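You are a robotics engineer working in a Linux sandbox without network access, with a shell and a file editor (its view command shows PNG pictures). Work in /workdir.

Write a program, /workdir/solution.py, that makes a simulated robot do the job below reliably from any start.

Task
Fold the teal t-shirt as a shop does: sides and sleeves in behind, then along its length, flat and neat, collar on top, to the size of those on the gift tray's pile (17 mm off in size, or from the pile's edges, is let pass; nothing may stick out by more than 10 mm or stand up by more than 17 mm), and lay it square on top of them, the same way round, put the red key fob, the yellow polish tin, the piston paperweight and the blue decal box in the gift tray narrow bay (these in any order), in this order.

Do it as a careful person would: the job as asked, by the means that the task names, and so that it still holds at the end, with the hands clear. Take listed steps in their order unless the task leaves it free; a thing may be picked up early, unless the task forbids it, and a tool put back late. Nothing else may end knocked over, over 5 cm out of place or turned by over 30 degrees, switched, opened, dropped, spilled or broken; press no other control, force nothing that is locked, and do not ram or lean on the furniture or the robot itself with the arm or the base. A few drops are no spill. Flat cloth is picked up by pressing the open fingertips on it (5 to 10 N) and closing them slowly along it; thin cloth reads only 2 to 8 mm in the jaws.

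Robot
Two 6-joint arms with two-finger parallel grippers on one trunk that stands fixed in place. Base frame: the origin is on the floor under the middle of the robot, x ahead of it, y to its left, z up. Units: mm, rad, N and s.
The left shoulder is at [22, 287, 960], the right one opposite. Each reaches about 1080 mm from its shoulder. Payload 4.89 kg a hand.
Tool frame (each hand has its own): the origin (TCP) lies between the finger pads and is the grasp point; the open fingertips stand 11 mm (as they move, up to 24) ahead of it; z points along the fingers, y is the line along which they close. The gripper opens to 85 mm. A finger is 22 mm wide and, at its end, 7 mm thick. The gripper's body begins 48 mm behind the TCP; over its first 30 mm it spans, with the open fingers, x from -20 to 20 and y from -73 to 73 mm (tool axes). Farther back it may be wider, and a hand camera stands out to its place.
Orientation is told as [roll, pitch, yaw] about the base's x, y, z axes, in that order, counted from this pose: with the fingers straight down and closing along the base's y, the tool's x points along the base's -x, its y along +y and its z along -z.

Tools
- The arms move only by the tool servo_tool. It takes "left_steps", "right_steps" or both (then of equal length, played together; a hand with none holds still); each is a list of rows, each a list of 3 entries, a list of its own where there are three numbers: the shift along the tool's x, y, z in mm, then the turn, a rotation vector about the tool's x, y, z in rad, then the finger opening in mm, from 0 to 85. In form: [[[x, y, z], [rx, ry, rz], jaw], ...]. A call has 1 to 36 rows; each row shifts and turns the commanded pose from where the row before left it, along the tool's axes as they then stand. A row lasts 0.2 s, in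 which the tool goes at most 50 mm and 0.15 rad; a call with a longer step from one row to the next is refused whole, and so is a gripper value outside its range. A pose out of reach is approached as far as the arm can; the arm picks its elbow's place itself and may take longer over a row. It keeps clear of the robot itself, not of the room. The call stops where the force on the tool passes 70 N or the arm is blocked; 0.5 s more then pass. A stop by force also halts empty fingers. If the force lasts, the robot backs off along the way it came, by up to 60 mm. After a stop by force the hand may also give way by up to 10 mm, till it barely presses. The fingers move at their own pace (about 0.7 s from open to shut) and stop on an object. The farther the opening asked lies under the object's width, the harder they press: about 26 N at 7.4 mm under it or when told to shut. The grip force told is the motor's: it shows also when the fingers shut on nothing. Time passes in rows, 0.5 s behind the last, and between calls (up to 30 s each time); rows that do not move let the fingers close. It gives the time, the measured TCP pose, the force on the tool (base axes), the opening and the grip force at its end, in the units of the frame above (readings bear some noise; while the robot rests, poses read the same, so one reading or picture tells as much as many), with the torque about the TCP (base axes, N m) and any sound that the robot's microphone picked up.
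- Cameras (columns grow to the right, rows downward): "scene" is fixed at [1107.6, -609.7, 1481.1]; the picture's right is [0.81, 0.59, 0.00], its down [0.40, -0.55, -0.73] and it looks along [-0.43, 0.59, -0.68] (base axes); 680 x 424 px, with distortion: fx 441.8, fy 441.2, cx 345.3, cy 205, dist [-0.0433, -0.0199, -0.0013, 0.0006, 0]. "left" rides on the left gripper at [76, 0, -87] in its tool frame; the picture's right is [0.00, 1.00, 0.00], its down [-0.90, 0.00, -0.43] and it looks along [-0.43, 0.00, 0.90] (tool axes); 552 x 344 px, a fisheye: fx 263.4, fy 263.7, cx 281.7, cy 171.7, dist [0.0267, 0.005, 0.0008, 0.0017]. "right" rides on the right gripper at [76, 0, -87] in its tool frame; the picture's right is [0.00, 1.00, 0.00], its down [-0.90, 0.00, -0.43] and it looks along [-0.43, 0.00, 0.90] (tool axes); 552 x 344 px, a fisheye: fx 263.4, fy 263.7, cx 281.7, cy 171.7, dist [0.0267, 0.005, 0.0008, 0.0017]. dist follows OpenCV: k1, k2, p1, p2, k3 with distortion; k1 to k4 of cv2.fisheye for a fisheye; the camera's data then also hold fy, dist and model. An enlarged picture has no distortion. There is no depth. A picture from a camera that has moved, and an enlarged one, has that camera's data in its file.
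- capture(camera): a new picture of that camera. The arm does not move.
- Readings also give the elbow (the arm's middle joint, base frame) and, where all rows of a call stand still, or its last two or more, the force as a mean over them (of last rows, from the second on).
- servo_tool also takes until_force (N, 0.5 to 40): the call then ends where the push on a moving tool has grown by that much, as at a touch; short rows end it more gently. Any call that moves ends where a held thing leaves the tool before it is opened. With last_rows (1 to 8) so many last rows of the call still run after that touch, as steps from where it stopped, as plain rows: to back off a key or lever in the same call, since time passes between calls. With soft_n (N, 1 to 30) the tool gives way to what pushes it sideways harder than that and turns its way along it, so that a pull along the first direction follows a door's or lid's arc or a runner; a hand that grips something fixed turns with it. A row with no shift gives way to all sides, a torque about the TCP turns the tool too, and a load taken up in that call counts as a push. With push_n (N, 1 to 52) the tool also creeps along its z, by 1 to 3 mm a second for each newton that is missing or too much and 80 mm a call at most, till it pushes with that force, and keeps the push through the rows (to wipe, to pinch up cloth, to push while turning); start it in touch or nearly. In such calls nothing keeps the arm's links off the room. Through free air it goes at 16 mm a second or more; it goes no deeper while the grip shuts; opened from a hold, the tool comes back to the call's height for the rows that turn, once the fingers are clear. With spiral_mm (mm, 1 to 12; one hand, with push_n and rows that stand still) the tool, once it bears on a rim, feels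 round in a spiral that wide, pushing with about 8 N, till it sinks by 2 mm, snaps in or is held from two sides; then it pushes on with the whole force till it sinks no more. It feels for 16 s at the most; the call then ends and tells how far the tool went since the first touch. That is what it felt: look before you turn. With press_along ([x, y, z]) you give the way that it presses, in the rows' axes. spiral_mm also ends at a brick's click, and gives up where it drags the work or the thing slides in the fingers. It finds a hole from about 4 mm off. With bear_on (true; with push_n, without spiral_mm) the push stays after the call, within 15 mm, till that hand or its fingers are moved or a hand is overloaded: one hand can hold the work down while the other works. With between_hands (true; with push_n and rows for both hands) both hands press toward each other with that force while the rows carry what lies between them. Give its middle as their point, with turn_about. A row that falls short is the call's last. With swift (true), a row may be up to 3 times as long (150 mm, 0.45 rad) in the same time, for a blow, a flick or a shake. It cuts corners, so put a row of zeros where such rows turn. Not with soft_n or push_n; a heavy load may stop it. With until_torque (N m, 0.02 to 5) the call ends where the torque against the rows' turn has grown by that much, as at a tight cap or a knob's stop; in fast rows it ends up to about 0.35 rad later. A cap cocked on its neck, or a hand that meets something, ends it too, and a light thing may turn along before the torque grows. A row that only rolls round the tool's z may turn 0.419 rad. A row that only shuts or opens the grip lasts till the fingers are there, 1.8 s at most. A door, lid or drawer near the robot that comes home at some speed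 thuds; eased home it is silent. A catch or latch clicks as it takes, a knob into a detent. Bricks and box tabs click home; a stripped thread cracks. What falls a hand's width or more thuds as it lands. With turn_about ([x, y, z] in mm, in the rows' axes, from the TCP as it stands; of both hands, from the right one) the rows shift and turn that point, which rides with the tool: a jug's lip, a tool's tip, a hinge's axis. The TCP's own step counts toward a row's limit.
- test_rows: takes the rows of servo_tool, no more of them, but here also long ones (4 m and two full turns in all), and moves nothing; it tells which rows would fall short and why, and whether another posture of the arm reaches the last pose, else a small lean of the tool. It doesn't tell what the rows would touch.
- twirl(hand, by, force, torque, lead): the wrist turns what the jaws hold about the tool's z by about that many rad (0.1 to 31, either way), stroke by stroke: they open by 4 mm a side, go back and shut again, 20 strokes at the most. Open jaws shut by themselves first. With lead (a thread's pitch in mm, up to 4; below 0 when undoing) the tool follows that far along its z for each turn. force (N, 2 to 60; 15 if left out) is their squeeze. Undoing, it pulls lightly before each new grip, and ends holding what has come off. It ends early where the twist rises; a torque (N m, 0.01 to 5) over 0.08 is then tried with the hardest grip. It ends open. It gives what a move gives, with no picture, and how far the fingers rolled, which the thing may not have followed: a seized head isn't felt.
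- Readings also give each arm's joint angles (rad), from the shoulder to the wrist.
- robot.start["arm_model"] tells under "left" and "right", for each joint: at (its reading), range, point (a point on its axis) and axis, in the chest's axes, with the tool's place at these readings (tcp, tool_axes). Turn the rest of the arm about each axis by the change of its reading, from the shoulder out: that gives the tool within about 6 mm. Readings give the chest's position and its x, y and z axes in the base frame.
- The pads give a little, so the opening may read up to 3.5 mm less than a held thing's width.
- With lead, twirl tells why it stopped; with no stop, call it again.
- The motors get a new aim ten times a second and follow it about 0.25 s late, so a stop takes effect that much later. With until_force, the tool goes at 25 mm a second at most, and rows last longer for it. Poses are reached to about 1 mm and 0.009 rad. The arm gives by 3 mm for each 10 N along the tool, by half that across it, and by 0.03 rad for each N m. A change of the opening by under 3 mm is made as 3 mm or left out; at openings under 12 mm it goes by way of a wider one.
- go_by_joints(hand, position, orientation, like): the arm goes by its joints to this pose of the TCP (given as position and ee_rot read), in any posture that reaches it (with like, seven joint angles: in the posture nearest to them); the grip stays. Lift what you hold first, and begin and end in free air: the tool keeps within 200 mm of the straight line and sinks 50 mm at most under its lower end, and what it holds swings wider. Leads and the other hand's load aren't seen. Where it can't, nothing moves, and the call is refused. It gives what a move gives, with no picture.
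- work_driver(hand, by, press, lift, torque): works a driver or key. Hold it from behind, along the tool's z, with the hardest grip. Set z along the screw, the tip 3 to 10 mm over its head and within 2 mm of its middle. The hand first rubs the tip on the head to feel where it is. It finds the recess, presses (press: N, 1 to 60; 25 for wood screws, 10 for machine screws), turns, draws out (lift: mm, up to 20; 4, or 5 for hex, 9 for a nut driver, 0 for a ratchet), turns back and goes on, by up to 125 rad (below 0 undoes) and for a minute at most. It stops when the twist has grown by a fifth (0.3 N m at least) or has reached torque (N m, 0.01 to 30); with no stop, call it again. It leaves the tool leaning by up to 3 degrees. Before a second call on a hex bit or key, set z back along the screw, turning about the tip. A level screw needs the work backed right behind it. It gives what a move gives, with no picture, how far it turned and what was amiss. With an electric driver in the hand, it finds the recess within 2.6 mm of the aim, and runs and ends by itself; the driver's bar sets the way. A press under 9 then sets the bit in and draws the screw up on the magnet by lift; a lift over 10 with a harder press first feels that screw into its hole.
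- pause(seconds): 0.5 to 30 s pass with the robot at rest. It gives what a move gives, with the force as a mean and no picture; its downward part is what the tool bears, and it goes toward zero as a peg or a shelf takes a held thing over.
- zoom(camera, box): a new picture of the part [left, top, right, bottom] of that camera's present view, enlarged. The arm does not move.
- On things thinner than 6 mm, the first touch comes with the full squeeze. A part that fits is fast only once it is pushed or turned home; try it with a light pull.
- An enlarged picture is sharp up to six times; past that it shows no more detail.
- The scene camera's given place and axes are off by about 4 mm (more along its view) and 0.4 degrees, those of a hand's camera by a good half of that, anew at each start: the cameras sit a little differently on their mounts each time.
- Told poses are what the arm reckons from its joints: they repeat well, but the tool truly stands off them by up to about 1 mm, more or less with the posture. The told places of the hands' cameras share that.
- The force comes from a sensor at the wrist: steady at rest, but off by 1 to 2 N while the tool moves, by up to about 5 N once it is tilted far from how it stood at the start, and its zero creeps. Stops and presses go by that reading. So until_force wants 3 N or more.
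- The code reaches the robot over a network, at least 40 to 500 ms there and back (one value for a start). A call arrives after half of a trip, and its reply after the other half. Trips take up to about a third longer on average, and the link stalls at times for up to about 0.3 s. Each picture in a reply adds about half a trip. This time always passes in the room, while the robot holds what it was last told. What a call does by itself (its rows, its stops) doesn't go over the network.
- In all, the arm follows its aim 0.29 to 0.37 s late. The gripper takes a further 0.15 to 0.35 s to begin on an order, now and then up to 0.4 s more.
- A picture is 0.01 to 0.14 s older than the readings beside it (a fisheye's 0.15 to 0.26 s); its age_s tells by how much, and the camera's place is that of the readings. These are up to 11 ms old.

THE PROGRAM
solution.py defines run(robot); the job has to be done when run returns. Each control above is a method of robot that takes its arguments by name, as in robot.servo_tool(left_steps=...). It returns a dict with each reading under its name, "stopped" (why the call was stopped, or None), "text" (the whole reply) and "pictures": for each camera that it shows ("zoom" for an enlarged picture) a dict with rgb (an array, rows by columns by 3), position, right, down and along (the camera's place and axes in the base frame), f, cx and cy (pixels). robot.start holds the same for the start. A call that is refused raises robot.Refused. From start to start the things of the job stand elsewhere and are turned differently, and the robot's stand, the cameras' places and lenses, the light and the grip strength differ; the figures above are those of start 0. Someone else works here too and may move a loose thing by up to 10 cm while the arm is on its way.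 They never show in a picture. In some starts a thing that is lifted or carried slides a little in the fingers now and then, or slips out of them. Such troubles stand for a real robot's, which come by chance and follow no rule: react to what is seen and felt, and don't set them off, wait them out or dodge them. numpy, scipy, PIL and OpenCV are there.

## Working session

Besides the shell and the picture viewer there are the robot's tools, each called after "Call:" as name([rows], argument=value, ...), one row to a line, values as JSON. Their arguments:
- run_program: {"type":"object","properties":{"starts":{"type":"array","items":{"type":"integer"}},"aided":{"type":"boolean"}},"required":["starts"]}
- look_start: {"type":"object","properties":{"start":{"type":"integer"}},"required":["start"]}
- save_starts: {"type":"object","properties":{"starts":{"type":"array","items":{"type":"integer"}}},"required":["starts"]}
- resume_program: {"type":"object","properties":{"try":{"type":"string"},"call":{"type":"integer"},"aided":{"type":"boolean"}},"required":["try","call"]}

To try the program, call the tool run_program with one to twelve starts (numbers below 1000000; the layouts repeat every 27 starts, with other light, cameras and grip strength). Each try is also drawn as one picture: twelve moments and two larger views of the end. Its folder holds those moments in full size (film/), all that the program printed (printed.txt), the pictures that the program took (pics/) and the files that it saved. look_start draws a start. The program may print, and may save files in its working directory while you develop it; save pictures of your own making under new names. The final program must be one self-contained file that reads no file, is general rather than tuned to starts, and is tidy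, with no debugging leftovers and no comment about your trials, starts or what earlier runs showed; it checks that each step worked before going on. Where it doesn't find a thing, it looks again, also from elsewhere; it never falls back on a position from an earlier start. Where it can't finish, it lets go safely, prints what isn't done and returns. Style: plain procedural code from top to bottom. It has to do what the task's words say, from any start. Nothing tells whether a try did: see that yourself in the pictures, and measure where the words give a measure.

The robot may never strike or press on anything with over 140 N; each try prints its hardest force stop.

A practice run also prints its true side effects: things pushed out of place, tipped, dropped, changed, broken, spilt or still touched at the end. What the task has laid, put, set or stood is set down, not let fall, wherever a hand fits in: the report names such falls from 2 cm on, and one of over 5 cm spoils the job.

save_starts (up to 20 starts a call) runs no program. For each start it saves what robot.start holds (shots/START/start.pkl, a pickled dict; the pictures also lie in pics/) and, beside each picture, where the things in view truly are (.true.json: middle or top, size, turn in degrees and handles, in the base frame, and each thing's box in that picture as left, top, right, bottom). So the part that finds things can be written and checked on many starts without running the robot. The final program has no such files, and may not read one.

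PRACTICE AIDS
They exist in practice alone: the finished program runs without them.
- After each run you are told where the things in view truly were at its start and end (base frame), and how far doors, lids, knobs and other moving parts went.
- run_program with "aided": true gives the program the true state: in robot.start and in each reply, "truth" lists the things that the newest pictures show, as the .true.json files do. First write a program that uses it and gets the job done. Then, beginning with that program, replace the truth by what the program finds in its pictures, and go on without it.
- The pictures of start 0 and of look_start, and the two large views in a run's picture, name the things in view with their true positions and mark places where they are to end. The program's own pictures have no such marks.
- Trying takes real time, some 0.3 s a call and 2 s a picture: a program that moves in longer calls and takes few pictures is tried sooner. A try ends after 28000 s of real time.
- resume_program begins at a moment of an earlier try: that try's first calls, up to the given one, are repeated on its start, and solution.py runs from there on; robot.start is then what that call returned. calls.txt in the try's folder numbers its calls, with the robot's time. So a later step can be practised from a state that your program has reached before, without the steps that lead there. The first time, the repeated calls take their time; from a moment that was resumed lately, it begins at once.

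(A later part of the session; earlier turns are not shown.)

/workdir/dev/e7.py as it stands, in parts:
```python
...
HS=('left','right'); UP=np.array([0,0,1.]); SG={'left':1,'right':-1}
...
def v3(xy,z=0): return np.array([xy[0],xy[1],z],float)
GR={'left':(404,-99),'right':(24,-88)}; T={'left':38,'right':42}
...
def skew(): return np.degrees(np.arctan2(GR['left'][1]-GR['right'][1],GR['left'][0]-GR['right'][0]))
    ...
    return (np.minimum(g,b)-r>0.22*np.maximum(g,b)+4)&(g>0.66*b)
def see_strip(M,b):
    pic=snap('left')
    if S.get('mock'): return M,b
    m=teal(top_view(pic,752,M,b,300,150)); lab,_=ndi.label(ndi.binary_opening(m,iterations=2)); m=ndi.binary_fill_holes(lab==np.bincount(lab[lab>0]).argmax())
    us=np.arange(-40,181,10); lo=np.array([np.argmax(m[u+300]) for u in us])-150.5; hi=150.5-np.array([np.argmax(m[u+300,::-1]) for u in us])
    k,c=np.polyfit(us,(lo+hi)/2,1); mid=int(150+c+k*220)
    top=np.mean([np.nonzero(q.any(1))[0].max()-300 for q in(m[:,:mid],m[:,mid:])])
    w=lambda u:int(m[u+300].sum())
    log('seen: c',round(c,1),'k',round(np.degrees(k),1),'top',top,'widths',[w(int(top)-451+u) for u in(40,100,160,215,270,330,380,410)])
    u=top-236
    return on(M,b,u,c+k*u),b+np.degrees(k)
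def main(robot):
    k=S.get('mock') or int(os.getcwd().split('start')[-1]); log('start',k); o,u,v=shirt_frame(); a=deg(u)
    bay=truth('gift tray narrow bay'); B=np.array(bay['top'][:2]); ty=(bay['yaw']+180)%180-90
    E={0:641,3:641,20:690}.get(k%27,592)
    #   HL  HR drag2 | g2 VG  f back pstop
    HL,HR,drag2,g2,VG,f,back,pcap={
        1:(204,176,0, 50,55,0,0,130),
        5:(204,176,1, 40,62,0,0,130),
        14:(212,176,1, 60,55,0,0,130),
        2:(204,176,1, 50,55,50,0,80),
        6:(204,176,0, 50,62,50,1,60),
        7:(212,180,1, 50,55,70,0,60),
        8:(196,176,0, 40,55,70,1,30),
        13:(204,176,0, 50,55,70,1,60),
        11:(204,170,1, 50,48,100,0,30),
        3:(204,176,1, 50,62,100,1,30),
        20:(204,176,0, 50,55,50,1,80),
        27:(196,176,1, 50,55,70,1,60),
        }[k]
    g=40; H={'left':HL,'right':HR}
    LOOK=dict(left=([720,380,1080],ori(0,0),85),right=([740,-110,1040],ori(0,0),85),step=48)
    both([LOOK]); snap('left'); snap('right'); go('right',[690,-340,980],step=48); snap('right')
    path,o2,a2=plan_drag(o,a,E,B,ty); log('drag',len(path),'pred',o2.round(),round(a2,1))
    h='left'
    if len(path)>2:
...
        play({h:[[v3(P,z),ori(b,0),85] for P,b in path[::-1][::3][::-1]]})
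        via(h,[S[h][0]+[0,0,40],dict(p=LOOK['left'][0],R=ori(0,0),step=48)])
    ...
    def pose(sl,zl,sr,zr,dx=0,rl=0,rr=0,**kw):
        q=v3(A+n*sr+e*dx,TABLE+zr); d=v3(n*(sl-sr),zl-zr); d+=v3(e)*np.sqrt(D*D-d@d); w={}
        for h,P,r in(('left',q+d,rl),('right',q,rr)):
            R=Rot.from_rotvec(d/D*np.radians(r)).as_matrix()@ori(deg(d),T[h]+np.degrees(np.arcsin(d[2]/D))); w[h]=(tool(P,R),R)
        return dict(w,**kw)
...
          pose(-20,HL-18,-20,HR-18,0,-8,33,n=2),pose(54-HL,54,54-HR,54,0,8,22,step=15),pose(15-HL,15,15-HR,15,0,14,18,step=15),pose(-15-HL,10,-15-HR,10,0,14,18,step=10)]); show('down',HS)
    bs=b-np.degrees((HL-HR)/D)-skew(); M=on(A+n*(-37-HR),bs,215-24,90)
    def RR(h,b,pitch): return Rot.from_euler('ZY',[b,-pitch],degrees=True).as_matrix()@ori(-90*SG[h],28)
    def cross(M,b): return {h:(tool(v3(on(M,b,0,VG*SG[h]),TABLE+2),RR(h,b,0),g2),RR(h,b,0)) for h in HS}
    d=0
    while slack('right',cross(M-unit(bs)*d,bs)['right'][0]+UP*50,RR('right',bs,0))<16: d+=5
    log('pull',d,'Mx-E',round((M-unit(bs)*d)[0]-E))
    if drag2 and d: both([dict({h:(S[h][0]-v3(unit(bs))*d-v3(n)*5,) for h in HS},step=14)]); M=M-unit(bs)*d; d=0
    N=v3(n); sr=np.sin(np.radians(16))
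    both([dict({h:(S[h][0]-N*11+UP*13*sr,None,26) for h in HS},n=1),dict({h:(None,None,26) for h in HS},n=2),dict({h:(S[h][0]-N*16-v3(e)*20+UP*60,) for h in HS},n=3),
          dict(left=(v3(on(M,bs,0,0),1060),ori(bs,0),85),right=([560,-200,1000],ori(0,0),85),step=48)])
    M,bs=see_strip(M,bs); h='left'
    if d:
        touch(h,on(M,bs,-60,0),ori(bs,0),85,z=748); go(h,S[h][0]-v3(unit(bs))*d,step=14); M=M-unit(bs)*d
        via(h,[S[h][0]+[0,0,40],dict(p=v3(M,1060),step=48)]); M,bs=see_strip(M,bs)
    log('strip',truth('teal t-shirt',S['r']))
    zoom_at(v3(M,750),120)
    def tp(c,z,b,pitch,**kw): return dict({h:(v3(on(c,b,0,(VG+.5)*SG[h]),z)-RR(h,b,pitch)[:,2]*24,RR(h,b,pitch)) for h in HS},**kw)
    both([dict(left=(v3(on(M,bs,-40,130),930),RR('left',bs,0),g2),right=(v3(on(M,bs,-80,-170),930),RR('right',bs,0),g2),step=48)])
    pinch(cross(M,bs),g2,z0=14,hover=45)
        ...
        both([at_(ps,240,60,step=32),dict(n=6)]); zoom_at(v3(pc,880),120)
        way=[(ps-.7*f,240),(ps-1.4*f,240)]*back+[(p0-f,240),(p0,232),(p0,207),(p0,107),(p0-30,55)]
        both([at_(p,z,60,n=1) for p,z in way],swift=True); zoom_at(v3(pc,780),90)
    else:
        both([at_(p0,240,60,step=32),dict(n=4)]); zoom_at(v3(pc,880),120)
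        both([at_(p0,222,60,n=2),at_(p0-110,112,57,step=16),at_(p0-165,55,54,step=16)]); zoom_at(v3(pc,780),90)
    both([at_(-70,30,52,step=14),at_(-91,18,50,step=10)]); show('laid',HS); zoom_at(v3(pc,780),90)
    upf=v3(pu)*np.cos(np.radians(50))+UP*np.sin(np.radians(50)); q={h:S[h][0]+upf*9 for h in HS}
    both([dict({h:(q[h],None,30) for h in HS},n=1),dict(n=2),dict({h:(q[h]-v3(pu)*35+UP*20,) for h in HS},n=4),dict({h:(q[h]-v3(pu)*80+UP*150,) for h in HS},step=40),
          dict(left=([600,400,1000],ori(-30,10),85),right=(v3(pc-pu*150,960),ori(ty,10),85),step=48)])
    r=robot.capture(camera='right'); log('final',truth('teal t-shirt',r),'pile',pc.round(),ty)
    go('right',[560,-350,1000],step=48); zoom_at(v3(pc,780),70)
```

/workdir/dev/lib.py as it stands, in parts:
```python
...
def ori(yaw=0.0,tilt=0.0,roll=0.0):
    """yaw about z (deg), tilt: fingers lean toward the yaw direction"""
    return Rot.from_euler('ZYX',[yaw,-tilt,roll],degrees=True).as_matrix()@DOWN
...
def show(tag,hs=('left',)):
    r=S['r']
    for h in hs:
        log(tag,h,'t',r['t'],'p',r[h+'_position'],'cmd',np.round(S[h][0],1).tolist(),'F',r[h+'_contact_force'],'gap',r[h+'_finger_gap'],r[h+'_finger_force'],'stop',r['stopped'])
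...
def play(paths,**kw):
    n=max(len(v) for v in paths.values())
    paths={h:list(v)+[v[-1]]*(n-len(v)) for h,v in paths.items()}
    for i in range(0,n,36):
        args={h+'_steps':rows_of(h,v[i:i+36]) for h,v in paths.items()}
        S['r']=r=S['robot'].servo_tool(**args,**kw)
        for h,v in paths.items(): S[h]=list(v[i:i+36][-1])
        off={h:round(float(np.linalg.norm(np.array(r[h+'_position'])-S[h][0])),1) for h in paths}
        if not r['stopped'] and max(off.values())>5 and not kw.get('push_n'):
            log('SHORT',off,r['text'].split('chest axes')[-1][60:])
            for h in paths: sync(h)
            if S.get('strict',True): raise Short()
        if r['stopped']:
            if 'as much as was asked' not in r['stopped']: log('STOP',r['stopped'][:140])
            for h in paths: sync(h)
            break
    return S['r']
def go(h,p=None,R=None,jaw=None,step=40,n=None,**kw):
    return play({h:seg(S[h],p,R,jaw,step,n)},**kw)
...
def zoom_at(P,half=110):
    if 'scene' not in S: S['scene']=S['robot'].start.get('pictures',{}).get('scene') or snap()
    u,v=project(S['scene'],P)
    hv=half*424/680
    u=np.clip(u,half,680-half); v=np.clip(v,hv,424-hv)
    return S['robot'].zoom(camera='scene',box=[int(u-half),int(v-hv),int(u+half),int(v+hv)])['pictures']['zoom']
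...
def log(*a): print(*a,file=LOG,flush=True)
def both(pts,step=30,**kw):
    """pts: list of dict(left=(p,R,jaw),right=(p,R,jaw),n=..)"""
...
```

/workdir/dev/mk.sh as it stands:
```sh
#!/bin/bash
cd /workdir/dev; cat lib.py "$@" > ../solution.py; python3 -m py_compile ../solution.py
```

View /workdir/dev/o2.png

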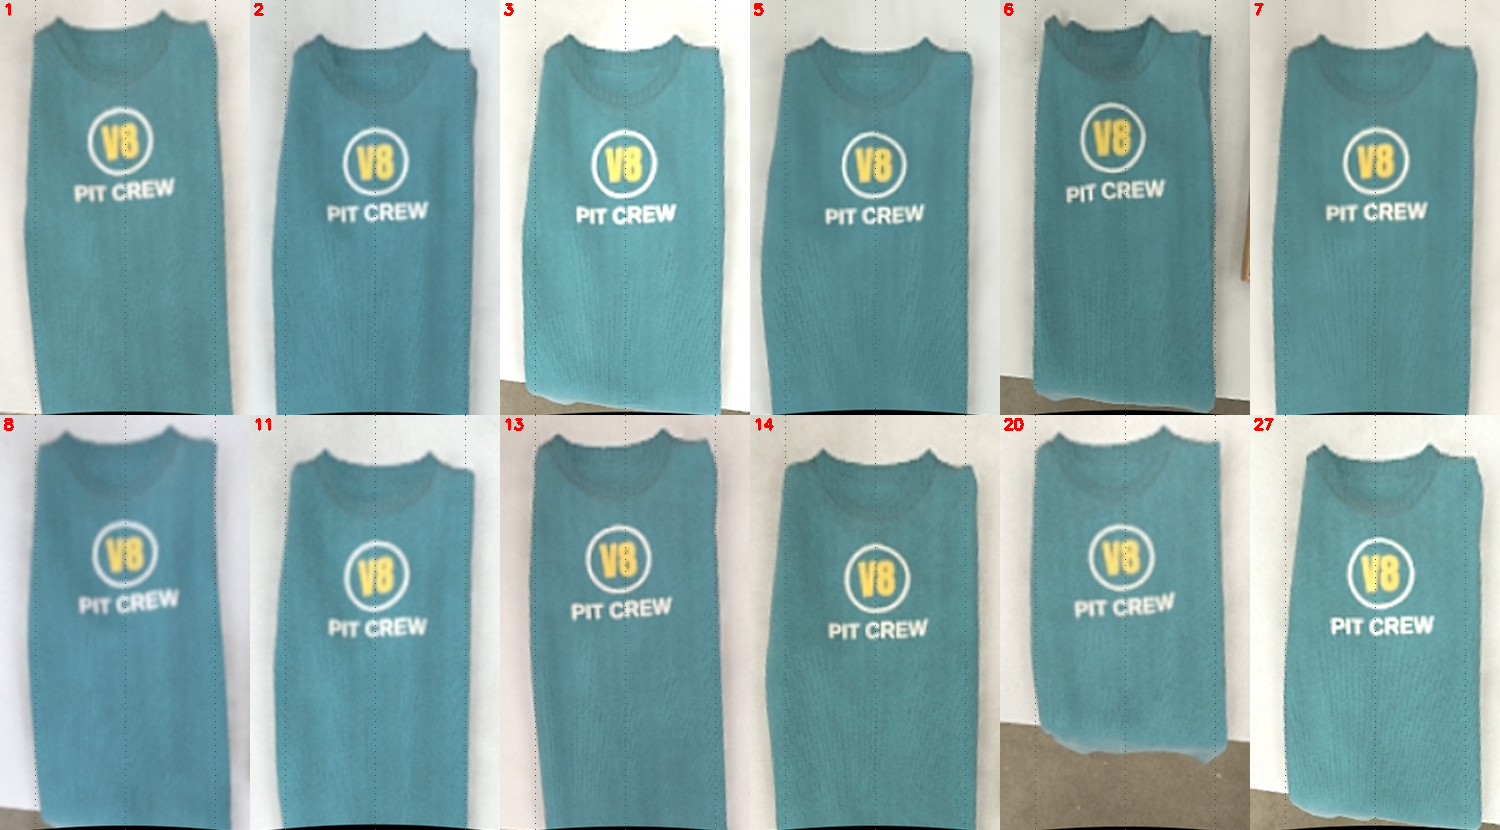

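```bash
cd /workdir/dev; python3 - <<'E'
s=open('e7.py').read()
a=s.index("    #   HL  HR drag2"); b=s.index("    g=40; H=")
s=s[:a]+'''    #  VL VR  HL  HR | g2 VG top twist
    VL,VR,HL,HR,g2,VG,TOP,tw={
        1:(86,86,190,160, 50,28,222,0),
        5:(86,86,190,160, 50,36,222,0),
        8:(86,86,190,160, 50,44,222,0),
        14:(86,86,190,160, 76,28,222,0),
        16:(86,86,190,160, 76,36,222,0),
        18:(86,86,190,160, 76,44,222,0),
        19:(86,86,190,160, 76,55,222,0),
        21:(86,86,190,160, 50,44,222,10),
        23:(86,86,190,160, 76,44,222,10),
        24:(78,86,174,160, 64,36,215,0),
        26:(78,86,174,160, 64,50,215,0),
        11:(86,86,190,160, 64,20,222,0),
        }[k]
    GR['left']=(406,-VL); GR['right']=(24,-VR); drag2=1
'''+s[b:]
s=s.replace("def see_strip(M,b):","def see_strip(M,b,TOP):").replace("u=top-236","u=top-TOP").replace("see_strip(M,bs)","see_strip(M,bs,TOP)")
s=s.replace("215-24,90)","451-TOP-36,85)").replace("bs=b-np.degrees((HL-HR)/D)-skew()","bs=b-2.5-np.degrees((HL-HR)/D)-skew()").replace("RR('right',bs,0))<16","RR('right',bs,0))<24")
s=s.replace("def RR(h,b,pitch): return Rot.from_euler('ZY',[b,-pitch],degrees=True).as_matrix()@ori(-90*SG[h],28)","def RR(h,b,pitch): return Rot.from_euler('ZY',[b,-pitch],degrees=True).as_matrix()@ori(-90*SG[h],28+tw*min(1,pitch/15))")
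a=s.index("    p0=pcap"); b=s.index("    upf=")
s=s[:a]+'''    Lh=TOP+3-g2/2; pe=-106+(g2-50)*.4; p0=pe+Lh-15; log('p0',p0)
    both([at_(p0,Lh+28,60,step=32),dict(n=4)]); zoom_at(v3(pc,880),120)
    both([at_(p0,Lh+8,60,n=2),at_(p0-100,Lh-92,57,step=16),at_(pe+20,34,52,step=16),at_(pe,18,50,step=10)]); show('laid',HS); zoom_at(v3(pc,780),90)
'''+s[b:]
s=s.replace("right=(v3(pc-pu*150,960),ori(ty,10),85),step=48)])","right=(v3(pc-pu*25,980),ori(ty+180,-32),85),step=48)])").replace("go('right',[560,-350,1000],step=48); zoom_at(v3(pc,780),70)","go('right',[560,-350,1000],step=48); zoom_at(v3(pc,780),85)")
s=s.replace("q[h]-v3(pu)*35+UP*20","q[h]-v3(pu)*(10+g2/2)+UP*(5+g2*.3)")
open('e8.py','w').write(s)
E
sed -i 's/max(off.values())>5/max(off.values())>8/' lib.py
./mk.sh e8.py; python3 mock.py 1 5 8 14 16 18 19 21 23 24 26 11; grep -E "^(drag|p0|start|pull)" /tmp/log.txt | cut -c1-50 | paste - - - -
```

```text
1 t 71 [(18, 224, 25, 18), (19, 227, 25, 18), (20, 227, 26, 18), (21, 227, 26, 18), (22, 231, 29, 19), (23, 78, 143, 21), (24, 78, 149, 21), (25, 214, 150, 21)]
5 t 70 []
8 t 72 []
14 t 70 [(18, 229, 27, 12), (19, 232, 28, 12), (20, 233, 28, 12), (21, 233, 28, 12), (22, 236, 32, 14), (23, 99, 139, 21), (24, 100, 139, 21), (25, 242, 108, 21)]
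16 t 70 [(18, 225, 28, 28), (19, 227, 28, 28), (20, 228, 28, 28), (21, 228, 28, 28), (22, 231, 32, 30)]
18 t 69 []
19 t 70 []
21 t 71 []
23 t 70 []
24 t 69 [(18, 233, 28, 31), (19, 235, 29, 31), (20, 236, 29, 31), (21, 236, 29, 31)]
26 t 69 []
11 t 71 [(18, 234, 27, -1), (19, 236, 28, -1), (20, 237, 28, -1), (21, 237, 28, -1), (22, 240, 32, 1), (23, 53, 67, 5), (24, 54, 67, 5), (25, 191, 66, 5)]
start 1	drag 27 pred [584. 294.] 7.3	pull 60 Mx-E 178	p0 79.0
start 5	drag 12 pred [583. 311.] 8.3	pull 55 Mx-E 183	p0 79.0
start 8	drag 22 pred [583. 360.] 7.8	pull 50 Mx-E 188	p0 79.0
start 14	drag 22 pred [582. 317.] 8.6	pull 65 Mx-E 173	p0 76.4
start 16	drag 10 pred [602. 352.] 14.0	pull 60 Mx-E 178	p0 76.4
start 18	drag 14 pred [583. 306.] 7.8	pull 55 Mx-E 183	p0 76.4
start 19	drag 19 pred [582. 320.] 8.4	pull 45 Mx-E 193	p0 76.4
start 21	drag 19 pred [578. 359.] 11.8	pull 50 Mx-E 188	p0 79.0
start 23	drag 17 pred [589. 370.] 14.1	pull 70 Mx-E 168	p0 76.4
start 24	drag 10 pred [605. 355.] 13.7	pull 70 Mx-E 173	p0 70.6
start 26	drag 9 pred [639. 313.] 17.5	pull 60 Mx-E 183	p0 70.6
start 11	drag 22 pred [579. 347.] 10.9	pull 70 Mx-E 168	p0 77.6
```

```bash
cd /workdir/dev; ls; cat lib.py; cat mk.sh
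```

```text
a.png
arm.py
chain.py
e1.py
e2.py
e3.py
e4.py
e5.py
e6.py
e7.py
e8.py
fin.py
geo.py
lay.py
lib.py
log.txt
mk.sh
mock.py
mont.py
nth.py
o.png
o2.png
ov.py
sheet.py
sheet0.png
sheet1.png
sheet2.png
strip.py
t1.py
t2.py
t3.py
t4.py
t5.py
t6.py
t7.py
t8.py
t9.py
tips.py
import numpy as np, cv2, pickle, time
from scipy.spatial.transform import Rotation as Rot
DOWN=np.diag([-1.0,1.0,-1.0])
TABLE=740.0
S={}
class Short(Exception): pass
def rot_of(rpy): return Rot.from_euler('xyz',rpy).as_matrix()@DOWN
def ori(yaw=0.0,tilt=0.0,roll=0.0):
    """yaw about z (deg), tilt: fingers lean toward the yaw direction"""
    return Rot.from_euler('ZYX',[yaw,-tilt,roll],degrees=True).as_matrix()@DOWN
def init(robot):
    S['robot']=robot; S['r']=robot.start
    for h in('left','right'):
        S[h]=[np.array(robot.start[h+'_position'],float),rot_of(robot.start[h+'_ee_rot']),min(85.0,round(robot.start[h+'_finger_gap']))]
        if robot.start[h+'_finger_force']>5: S[h][2]=0
def sync(h):
    r=S['r']; S[h][0]=np.array(r[h+'_position'],float); S[h][1]=rot_of(r[h+'_ee_rot'])
def show(tag,hs=('left',)):
    r=S['r']
    for h in hs:
        log(tag,h,'t',r['t'],'p',r[h+'_position'],'cmd',np.round(S[h][0],1).tolist(),'F',r[h+'_contact_force'],'gap',r[h+'_finger_gap'],r[h+'_finger_force'],'stop',r['stopped'])
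def rows_of(h,poses):
    p,R,j=S[h]; rows=[]
    for q,Q,k in poses:
        rows.append([(R.T@(q-p)).tolist(),Rot.from_matrix(R.T@Q).as_rotvec().tolist(),float(k)]); p,R=q,Q
    return rows
def seg(a,p=None,R=None,jaw=None,step=40,n=None):
    p0,R0,j0=a
    p=p0 if p is None else np.array(p,float); R=R0 if R is None else R; jaw=j0 if jaw is None else jaw
    rv=Rot.from_matrix(R0.T@R).as_rotvec()
    if n is None: n=max(1,int(np.ceil(np.linalg.norm(p-p0)/step)),int(np.ceil(np.linalg.norm(rv)/0.14)))
    return [[p0+(p-p0)*i/n,R0@Rot.from_rotvec(rv*i/n).as_matrix(),j0+(jaw-j0)*i/n] for i in range(1,n+1)]
def play(paths,**kw):
    n=max(len(v) for v in paths.values())
    paths={h:list(v)+[v[-1]]*(n-len(v)) for h,v in paths.items()}
    for i in range(0,n,36):
        args={h+'_steps':rows_of(h,v[i:i+36]) for h,v in paths.items()}
        S['r']=r=S['robot'].servo_tool(**args,**kw)
        for h,v in paths.items(): S[h]=list(v[i:i+36][-1])
        off={h:round(float(np.linalg.norm(np.array(r[h+'_position'])-S[h][0])),1) for h in paths}
        if not r['stopped'] and max(off.values())>8 and not kw.get('push_n'):
            log('SHORT',off,r['text'].split('chest axes')[-1][60:])
            for h in paths: sync(h)
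            if S.get('strict',True): raise Short()
        if r['stopped']:
            if 'as much as was asked' not in r['stopped']: log('STOP',r['stopped'][:140])
            for h in paths: sync(h)
            break
    return S['r']
def go(h,p=None,R=None,jaw=None,step=40,n=None,**kw):
    return play({h:seg(S[h],p,R,jaw,step,n)},**kw)
def via(h,pts,step=30,**kw):
    path=[]; a=S[h]
    for w in pts:
        if not isinstance(w,dict): w=dict(p=w)
        w=dict(dict(step=step),**w)
        path+=seg(a,**w); a=path[-1]
    return play({h:path},**kw)
def snap(cam='scene'):
    return S['robot'].capture(camera=cam)['pictures'][cam]
def project(pic,P):
    P=np.asarray(P,float); d=P-np.asarray(pic['position'])
    x,y,z=d@np.asarray(pic['right']),d@np.asarray(pic['down']),d@np.asarray(pic['along'])
    zz=np.maximum(z,1e-6); a,b=x/zz,y/zz
    k=pic.get('dist')
    if k is not None and pic.get('model')=='fisheye':
        r=np.hypot(x,y)+1e-9; th=np.arctan2(r,z); t2=th*th
        td=th*(1+t2*(k[0]+t2*(k[1]+t2*(k[2]+t2*k[3]))))
        a,b=x/r*td,y/r*td
    elif k is not None:
        r2=np.minimum(a*a+b*b,1.6); s=1+r2*(k[0]+r2*(k[1]+r2*k[4]))
        a,b=a*s+2*k[2]*a*b+k[3]*(r2+2*a*a),b*s+k[2]*(r2+2*b*b)+2*k[3]*a*b
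    return np.stack([pic['f']*a+pic['cx'],pic.get('fy',pic['f'])*b+pic['cy']],-1)
def zoom_at(P,half=110):
    if 'scene' not in S: S['scene']=S['robot'].start.get('pictures',{}).get('scene') or snap()
    u,v=project(S['scene'],P)
    hv=half*424/680
    u=np.clip(u,half,680-half); v=np.clip(v,hv,424-hv)
    return S['robot'].zoom(camera='scene',box=[int(u-half),int(v-hv),int(u+half),int(v+hv)])['pictures']['zoom']
def tip(g): return 24.2-57+np.sqrt(57**2-(g/2-5)**2)+0.9*g/85
def truth(name,r=None):
    r=r or S['robot'].start
    t=r['truth']; t=t['things'] if isinstance(t,dict) else t
    for k in t:
        if k['name']==name: return k
def shirt_frame(r=None):
    c=np.array(truth('teal t-shirt',r)['own_corners'])[:,:2]
    o=(c[0]+c[1])/2; u=(c[2]+c[3])/2-o; u/=np.linalg.norm(u)
    return o,u,np.array([-u[1],u[0]])
def deg(u): return np.degrees(np.arctan2(u[1],u[0]))
def at(xy,R,g,z):
    """TCP such that the fingertips' lowest edge is at xy,z"""
    zt=R[:,2]; xt=R[:,0]
    p=np.array([xy[0],xy[1],z])-zt*tip(g)
    p[2]+=9*abs(xt[2])
    return p
def touch(h,xy,R,g,z=TABLE+2,f=4,hover=60):
    via(h,[dict(p=at(xy,R,g,z+hover),R=R,jaw=g),dict(p=at(xy,R,g,z+7),step=25)],step=48)
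    go(h,at(xy,R,g,z-8),step=4,until_force=f); show('touch',[h]); log('   expected',at(xy,R,g,z).round(1))
def which():
    p=S['robot'].start['left_position']
    return min(STARTS,key=lambda k:np.linalg.norm(np.array(STARTS[k])-p))
def slack(h,p,R):
    sg=1 if h=='left' else -1
    z=R[:,2]; w=np.asarray(p,float)-242*z-np.array([60,420*sg,960])
    a=np.arctan2(w[1],w[0])+sg*np.arcsin(134/np.hypot(w[0],w[1]))
    f=np.array([np.cos(a),np.sin(a),0]); n=np.array([-f[1],f[0],0])
    k=np.cross(z,n); k/=np.linalg.norm(k)
    d=np.array([w@f-100*(k@f),w[2]-100*k[2]])
    return 817-np.linalg.norm(d)
def links(h,p,R):
    sg=1 if h=='left' else -1
    p=np.asarray(p,float); z=R[:,2]; B=np.array([60,420*sg,960.]); W=p-242*z; w=W-B
    a=np.arctan2(w[1],w[0])+sg*np.arcsin(134/np.hypot(w[0],w[1]))
    f=np.array([np.cos(a),np.sin(a),0]); n=np.array([-f[1],f[0],0]); up=np.array([0,0,1.])
    k=np.cross(z,n); k/=np.linalg.norm(k); m=-sg*n
    d=np.array([w@f-100*(k@f),w[2]-100*k[2]]); L=min(np.linalg.norm(d),816.9)
    t=np.arctan2(d[1],d[0])+np.arccos((425**2+L*L-392**2)/(2*425*L))
    E=B+425*(np.cos(t)*f+np.sin(t)*up); W1=B+d[0]*f+d[1]*up
    x=R[:,0]
    return [(B+138*m,E+138*m,50),(E+27*m,E+147*m,55),(E+7*m,W1+7*m,38),(W1-13*m,W1+127*m,40),(W-110*k,W+10*k,40),
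            (W-20*z,p-95*z,42),(p-95*z,p+15*z,22),(p-120*z,p+80*x-90*z,24),(p-110*z,p-50*x-105*z,28)]
def segdist(a,b,c,d):
    t=np.linspace(0,1,24)[:,None]; P=a+t*(b-a); e=d-c
    s=np.clip((P-c)@e/(e@e),0,1)[:,None]
    return np.linalg.norm(P-c-s*e,axis=1).min()
def clearance(l,r,which=False):
    A=links('left',*l[:2]); Bq=links('right',*r[:2])
    v=min((segdist(a,b,c,d)-r1-r2,i,j) for i,(a,b,r1) in enumerate(A) for j,(c,d,r2) in enumerate(Bq))
    return v if which else v[0]
LOG=open('log.txt','w')
def log(*a): print(*a,file=LOG,flush=True)
def both(pts,step=30,**kw):
    """pts: list of dict(left=(p,R,jaw),right=(p,R,jaw),n=..)"""
    paths={'left':[],'right':[]}; a={h:S[h] for h in paths}
    for w in pts:
        n=w.get('n') or max(len(seg(a[h],*w.get(h,()),step=w.get('step',step))) for h in paths)
        for h in paths:
            paths[h]+=seg(a[h],*w.get(h,()),n=n); a[h]=paths[h][-1]
    log('slack',{h:round(min(slack(h,q[0],q[1]) for q in paths[h])) for h in paths},'clear',round(min(clearance(l,r) for l,r in zip(paths['left'],paths['right']))))
    return play(paths,**kw)
def tool(tipp,R,g=0):
    p=np.array(tipp,float)-R[:,2]*tip(g); p[2]+=9*abs(R[2,0]); return p
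def test(seq):
    args={h+'_steps':rows_of(h,[[np.array(w[h][0],float),w[h][1],S[h][2]] for w in seq]) for h in seq[0]}
    return S['robot'].test_rows(**args)
def unit(a): return np.array([np.cos(np.radians(a)),np.sin(np.radians(a))])
def now_truth():
    for c in ('scene','left'):
        r=S['robot'].capture(camera=c)
        if truth('teal t-shirt',r): log({k:v for k,v in truth('teal t-shirt',r).items() if k in('centre','top_z','own_corners','neck')}); return r
def run(robot):
    init(robot)
    try: main(robot)
    except Short: log('aborted'); snap()
STARTS= {3: [553.4, 89.6, 986.5], 108: [539.4, 152.5, 1003.7], 54: [547.8, 244.8, 982.2], 162: [577.1, 205.9, 1029.3], 23: [573.5, 178.0, 1037.6], 243: [544.3, 134.3, 1060.8], 8: [679.8, 270.9, 1062.4], 5: [533.7, 171.3, 1060.2], 17: [625.3, 185.0, 993.1], 26: [541.9, 142.1, 1075.2], 27: [630.0, 178.7, 1023.5], 21: [542.1, 145.3, 1035.3], 189: [593.6, 178.3, 1023.2], 9: [618.4, 193.1, 1074.7], 2: [551.0, 101.5, 1077.8], 81: [584.4, 242.3, 984.1], 11: [610.1, 256.4, 990.3], 25: [539.3, 154.4, 1048.4], 13: [558.9, 50.7, 1068.9], 6: [701.1, 329.8, 982.2], 14: [528.8, 183.2, 1060.1], 19: [554.4, 83.1, 1038.6], 270: [602.2, 245.1, 1065.6], 24: [582.0, 146.3, 1056.3], 7: [543.5, 138.0, 1061.5], 0: [541.6, 144.7, 1069.1], 297: [528.3, 188.9, 1065.9], 22: [560.9, 218.8, 1026.3], 20: [579.1, 125.2, 1059.6], 10: [547.6, 118.0, 1062.2], 18: [602.3, 94.5, 1068.3], 15: [616.5, 160.2, 1009.8], 216: [539.9, 151.3, 988.2], 12: [548.4, 112.1, 1005.1], 16: [671.0, 172.9, 1003.0], 4: [544.9, 130.2, 1018.5], 135: [686.4, 241.0, 996.1], 1: [548.4, 116.6, 1006.7]}
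#!/bin/bash
cd /workdir/dev; cat lib.py "$@" > ../solution.py; python3 -m py_compile ../solution.py
```

```bash
cd /workdir/dev; cat e8.py; cat mock.py
```

```text
import os
from scipy import ndimage as ndi
HS=('left','right'); UP=np.array([0,0,1.]); SG={'left':1,'right':-1}
def on(o,a,u,v): return o+unit(a)*u+unit(a+90)*v
def v3(xy,z=0): return np.array([xy[0],xy[1],z],float)
GR={'left':(404,-99),'right':(24,-88)}; T={'left':38,'right':42}
PR=(50,-20)
def skew(): return np.degrees(np.arctan2(GR['left'][1]-GR['right'][1],GR['left'][0]-GR['right'][0]))
def grips(o,a,g=40,z=2): return {h:(tool(v3(on(o,a,*GR[h]),TABLE+z),ori(a+skew(),T[h]),g),ori(a+skew(),T[h])) for h in HS}
def margin(w): return min(slack('left',*w['left'][:2])-15,slack('right',*w['right'][:2])-15,clearance(w['left'],w['right'])-35)
def plan_drag(o,a,E,B,ty):
    P=on(o,a,*PR); path=[]
    for k in range(70):
        if min(margin(grips(o,a)),margin(grips(o,a,z=60)))>20: break
        room=min((on(o,a,u,v)-B)@unit(ty+90)-140 for u,v in((0,-167),(340,-258)))
        d=np.array([np.clip(E+26-on(o,a,*GR['right'])[0],-4,0),-4 if room>12 else 0])
        if np.abs(d).max()<1: break
        r=P-on(o,a,240,0); a+=np.degrees((r[0]*d[1]-r[1]*d[0])/(165**2+r@r)); P=P+d; o=on(P,a,-PR[0],-PR[1]); path.append((P,a))
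    return path,o,a
def pinch(W,g,z0=2,hover=60,deeper=0.7,out=0):
    both([{h:(W[h][0]+UP*hover-W[h][1][:,2]*out,W[h][1],g) for h in HS},dict({h:(W[h][0]+UP*(z0+5),) for h in HS},step=25)],step=48)
    for h in HS:
        go(h,W[h][0]-UP*8,step=4,until_force=4); log('touch',h,S['r'][h+'_position'],round(S['r'][h+'_position'][2]-W[h][0][2],1))
    play({h:[[S[h][0]-UP*deeper,S[h][1],g],[S[h][0]-UP*deeper,S[h][1],0]] for h in HS}); show('shut',HS)
def top_view(pic,z,c,b,hu,hv):
    U,V=np.meshgrid(np.arange(-hu,hu+1.),np.arange(-hv,hv+1.),indexing='ij')
    P=v3(c,z)+U[...,None]*v3(unit(b))+V[...,None]*v3(unit(b+90)); uv=project(pic,P).astype(np.float32)
    return cv2.remap(pic['rgb'],uv[...,0],uv[...,1],cv2.INTER_LINEAR)
def teal(im):
    r,g,b=np.moveaxis(im.astype(float),-1,0)
    return (np.minimum(g,b)-r>0.22*np.maximum(g,b)+4)&(g>0.66*b)
def see_strip(M,b,TOP):
    pic=snap('left')
    if S.get('mock'): return M,b
    m=teal(top_view(pic,752,M,b,300,150)); lab,_=ndi.label(ndi.binary_opening(m,iterations=2)); m=ndi.binary_fill_holes(lab==np.bincount(lab[lab>0]).argmax())
    us=np.arange(-40,181,10); lo=np.array([np.argmax(m[u+300]) for u in us])-150.5; hi=150.5-np.array([np.argmax(m[u+300,::-1]) for u in us])
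    k,c=np.polyfit(us,(lo+hi)/2,1); mid=int(150+c+k*220)
    top=np.mean([np.nonzero(q.any(1))[0].max()-300 for q in(m[:,:mid],m[:,mid:])])
    w=lambda u:int(m[u+300].sum())
    log('seen: c',round(c,1),'k',round(np.degrees(k),1),'top',top,'widths',[w(int(top)-451+u) for u in(40,100,160,215,270,330,380,410)])
    u=top-TOP
    return on(M,b,u,c+k*u),b+np.degrees(k)
def main(robot):
    k=S.get('mock') or int(os.getcwd().split('start')[-1]); log('start',k); o,u,v=shirt_frame(); a=deg(u)
    bay=truth('gift tray narrow bay'); B=np.array(bay['top'][:2]); ty=(bay['yaw']+180)%180-90
    E={0:641,3:641,20:690}.get(k%27,592)
    #  VL VR  HL  HR | g2 VG top twist
    VL,VR,HL,HR,g2,VG,TOP,tw={
        1:(86,86,190,160, 50,28,222,0),
        5:(86,86,190,160, 50,36,222,0),
        8:(86,86,190,160, 50,44,222,0),
        14:(86,86,190,160, 76,28,222,0),
        16:(86,86,190,160, 76,36,222,0),
        18:(86,86,190,160, 76,44,222,0),
        19:(86,86,190,160, 76,55,222,0),
        21:(86,86,190,160, 50,44,222,10),
        23:(86,86,190,160, 76,44,222,10),
        24:(78,86,174,160, 64,36,215,0),
        26:(78,86,174,160, 64,50,215,0),
        11:(86,86,190,160, 64,20,222,0),
        }[k]
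    GR['left']=(406,-VL); GR['right']=(24,-VR); drag2=1
    g=40; H={'left':HL,'right':HR}
    LOOK=dict(left=([720,380,1080],ori(0,0),85),right=([740,-110,1040],ori(0,0),85),step=48)
    both([LOOK]); snap('left'); snap('right'); go('right',[690,-340,980],step=48); snap('right')
    path,o2,a2=plan_drag(o,a,E,B,ty); log('drag',len(path),'pred',o2.round(),round(a2,1))
    h='left'
    if len(path)>2:
        touch(h,on(o,a,*PR),ori(a,0),85); z=S[h][0][2]
        play({h:[[v3(P,z),ori(b,0),85] for P,b in path[::-1][::3][::-1]]})
        via(h,[S[h][0]+[0,0,40],dict(p=LOOK['left'][0],R=ori(0,0),step=48)])
        snap('left'); o,a=o2,a2
    both([dict(left=(v3(on(o,a,300,-60),950),ori(a,38),g),right=([560,-50,950],ori(a,42),g),step=48)])
    pinch(grips(o,a,g=g),g)
    ytray=(B-47*unit(ty)+140*unit(ty+90))[1]
    D=np.linalg.norm(np.subtract(GR['left'],GR['right']))+1; b=10.0; e=unit(b); n=unit(b+90); A=np.array([min(E+15,630),max(375,ytray+230)])
    def pose(sl,zl,sr,zr,dx=0,rl=0,rr=0,**kw):
        q=v3(A+n*sr+e*dx,TABLE+zr); d=v3(n*(sl-sr),zl-zr); d+=v3(e)*np.sqrt(D*D-d@d); w={}
        for h,P,r in(('left',q+d,rl),('right',q,rr)):
            R=Rot.from_rotvec(d/D*np.radians(r)).as_matrix()@ori(deg(d),T[h]+np.degrees(np.arcsin(d[2]/D))); w[h]=(tool(P,R),R)
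        return dict(w,**kw)
    both([dict({h:(S[h][0]+[-5,10,50],) for h in HS},step=17),pose(-140,220,-140,220,-60,-5,22),pose(-180,365,-180,365,-70,-5,22),pose(-180,365,-180,365,-70,-5,22,n=3)]); show('hang',HS)
    both([pose(-175,345,-175,345,-50,-5,24,n=2),pose(-80,HL+66,-80,HR+78,-10,-10,33,step=18),pose(0,HL,0,HR,0,-10,33,step=18),
          pose(-20,HL-18,-20,HR-18,0,-8,33,n=2),pose(54-HL,54,54-HR,54,0,8,22,step=15),pose(15-HL,15,15-HR,15,0,14,18,step=15),pose(-15-HL,10,-15-HR,10,0,14,18,step=10)]); show('down',HS)
    bs=b-2.5-np.degrees((HL-HR)/D)-skew(); M=on(A+n*(-37-HR),bs,451-TOP-36,85)
    def RR(h,b,pitch): return Rot.from_euler('ZY',[b,-pitch],degrees=True).as_matrix()@ori(-90*SG[h],28+tw*min(1,pitch/15))
    def cross(M,b): return {h:(tool(v3(on(M,b,0,VG*SG[h]),TABLE+2),RR(h,b,0),g2),RR(h,b,0)) for h in HS}
    d=0
    while slack('right',cross(M-unit(bs)*d,bs)['right'][0]+UP*50,RR('right',bs,0))<24: d+=5
    log('pull',d,'Mx-E',round((M-unit(bs)*d)[0]-E))
    if drag2 and d: both([dict({h:(S[h][0]-v3(unit(bs))*d-v3(n)*5,) for h in HS},step=14)]); M=M-unit(bs)*d; d=0
    N=v3(n); sr=np.sin(np.radians(16))
    both([dict({h:(S[h][0]-N*11+UP*13*sr,None,26) for h in HS},n=1),dict({h:(None,None,26) for h in HS},n=2),dict({h:(S[h][0]-N*16-v3(e)*20+UP*60,) for h in HS},n=3),
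          dict(left=(v3(on(M,bs,0,0),1060),ori(bs,0),85),right=([560,-200,1000],ori(0,0),85),step=48)])
    M,bs=see_strip(M,bs,TOP); h='left'
    if d:
        touch(h,on(M,bs,-60,0),ori(bs,0),85,z=748); go(h,S[h][0]-v3(unit(bs))*d,step=14); M=M-unit(bs)*d
        via(h,[S[h][0]+[0,0,40],dict(p=v3(M,1060),step=48)]); M,bs=see_strip(M,bs,TOP)
    log('strip',truth('teal t-shirt',S['r']))
    zoom_at(v3(M,750),120)
    def tp(c,z,b,pitch,**kw): return dict({h:(v3(on(c,b,0,(VG+.5)*SG[h]),z)-RR(h,b,pitch)[:,2]*24,RR(h,b,pitch)) for h in HS},**kw)
    both([dict(left=(v3(on(M,bs,-40,130),930),RR('left',bs,0),g2),right=(v3(on(M,bs,-80,-170),930),RR('right',bs,0),g2),step=48)])
    pinch(cross(M,bs),g2,z0=14,hover=45)
    pc=B+198*unit(ty); pu=unit(ty); Z=765
    both([tp(M-[2,2],790,bs,3,step=14),tp(M-[15,15],880,bs,15,step=20),tp(M-[40,40],1010,bs,30,step=25),dict(n=2)]); show('up',HS); zoom_at(v3(M,900),120)
    at_=lambda p,z,pitch,**kw: tp(pc+pu*p,Z+z,ty,pitch,**kw)
    Lh=TOP+3-g2/2; pe=-106+(g2-50)*.4; p0=pe+Lh-15; log('p0',p0)
    both([at_(p0,Lh+28,60,step=32),dict(n=4)]); zoom_at(v3(pc,880),120)
    both([at_(p0,Lh+8,60,n=2),at_(p0-100,Lh-92,57,step=16),at_(pe+20,34,52,step=16),at_(pe,18,50,step=10)]); show('laid',HS); zoom_at(v3(pc,780),90)
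    upf=v3(pu)*np.cos(np.radians(50))+UP*np.sin(np.radians(50)); q={h:S[h][0]+upf*9 for h in HS}
    both([dict({h:(q[h],None,30) for h in HS},n=1),dict(n=2),dict({h:(q[h]-v3(pu)*(10+g2/2)+UP*(5+g2*.3),) for h in HS},n=4),dict({h:(q[h]-v3(pu)*80+UP*150,) for h in HS},step=40),
          dict(left=([600,400,1000],ori(-30,10),85),right=(v3(pc-pu*25,980),ori(ty+180,-32),85),step=48)])
    r=robot.capture(camera='right'); log('final',truth('teal t-shirt',r),'pile',pc.round(),ty)
    go('right',[560,-350,1000],step=48); zoom_at(v3(pc,780),85)
import sys,pickle,json,numpy as np,os
from scipy.spatial.transform import Rotation as Rot
os.chdir('/tmp')
G={}; exec(open('/workdir/solution.py').read(),G)
D=G['DOWN']
class Mock:
    def __init__(s,i):
        s.start=pickle.load(open(f'/workdir/shots/{i}/start.pkl','rb'))
        s.things=list({k['name']:k for c in('scene','left','right') for k in json.load(open(f'/workdir/shots/{i}/pics/000_{c}.true.json'))['things']}.values())
        s.start['truth']=s.things; s.t=0; s.n=0; s.worst=[]
        s.st={h:[np.array(s.start[h+'_position']),G['rot_of'](s.start[h+'_ee_rot']),85] for h in('left','right')}
    def rep(s,stop=None):
        r=dict(t=s.t,stopped=stop,text='',truth=s.things,pictures=dict(s.start['pictures'],zoom=s.start['pictures']['scene']))
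        for h,(p,R,j) in s.st.items():
            r[h+'_position']=p.round(1).tolist(); r[h+'_ee_rot']=Rot.from_matrix(R@D.T).as_euler('xyz').tolist()
            r[h+'_contact_force']=[0,0,0]; r[h+'_finger_gap']=max(j,4); r[h+'_finger_force']=0
        return r
    def capture(s,**k): return s.rep()
    zoom=pause=capture
    def servo_tool(s,left_steps=None,right_steps=None,until_force=None,swift=False,**k):
        st={'left':left_steps,'right':right_steps}; s.n+=1; m=[999,999,999]; stop=None
        for i in range(len(left_steps or right_steps)):
            for h in st:
                if st[h]:
                    d,w,j=st[h][i]; assert np.linalg.norm(d)<=(150 if swift else 50.01) and np.linalg.norm(w)<=.1501 and 0<=j<=85,(d,w,j)
                    p,R,_=s.st[h]; s.st[h]=[p+R@d,R@Rot.from_rotvec(w).as_matrix(),j]
                    if until_force and (p+R@d+R[:,2]*G['tip'](j))[2]<747: stop='touch'
            s.t+=.2
            m=np.minimum(m,[G['slack'](h,*s.st[h][:2]) for h in st]+[G['clearance'](s.st['left'],s.st['right'])])
            if stop: break
        s.t+=.7; s.worst.append((s.n,*np.round(m).astype(int).tolist()))
        return s.rep(stop)
for i in sys.argv[1:]:
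    G['S'].clear(); G['S']['mock']=int(i); m=Mock(int(i)); G['run'](m)
    print(i,'t',round(m.t),[w for w in m.worst if min(w[1:3])<18 or w[3]<32])
```

```bash
cd /workdir/dev; sed -i "s/ori(-90\*SG\[h\],28+tw\*min(1,pitch\/15))/ori(-90*SG[h],np.interp(VG,[20,44,55],[43,30,28])+tw*min(1,pitch\/15))/" e8.py; grep -n "np.interp(VG" e8.py; ./mk.sh e8.py; python3 mock.py 1 5 8 14 16 18 19 21 23 24 26 11
```

```text
86:    def RR(h,b,pitch): return Rot.from_euler('ZY',[b,-pitch],degrees=True).as_matrix()@ori(-90*SG[h],np.interp(VG,[20,44,55],[43,30,28])+tw*min(1,pitch/15))
1 t 71 [(18, 200, 24, 20), (19, 202, 24, 20), (20, 202, 24, 20), (21, 202, 24, 20), (22, 206, 27, 21), (23, 76, 133, 24), (24, 77, 134, 24), (25, 215, 150, 24)]
5 t 70 []
8 t 72 []
14 t 70 [(18, 206, 26, 11), (19, 207, 26, 11), (20, 208, 25, 11), (21, 208, 25, 11), (22, 211, 30, 15), (23, 89, 132, 24), (24, 90, 132, 24), (25, 234, 108, 24)]
16 t 69 [(18, 210, 28, 27), (19, 212, 28, 28), (20, 213, 27, 27), (21, 213, 27, 27), (22, 216, 31, 30)]
18 t 69 []
19 t 70 []
21 t 71 []
23 t 70 []
24 t 69 [(18, 219, 28, 31), (20, 222, 28, 31), (21, 222, 28, 31)]
26 t 69 []
11 t 71 [(18, 200, 25, 0), (19, 202, 25, 0), (20, 202, 24, 0), (21, 202, 24, 0), (22, 205, 28, 2), (23, 44, 45, 9), (24, 44, 46, 9), (25, 184, 66, 9)]
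```

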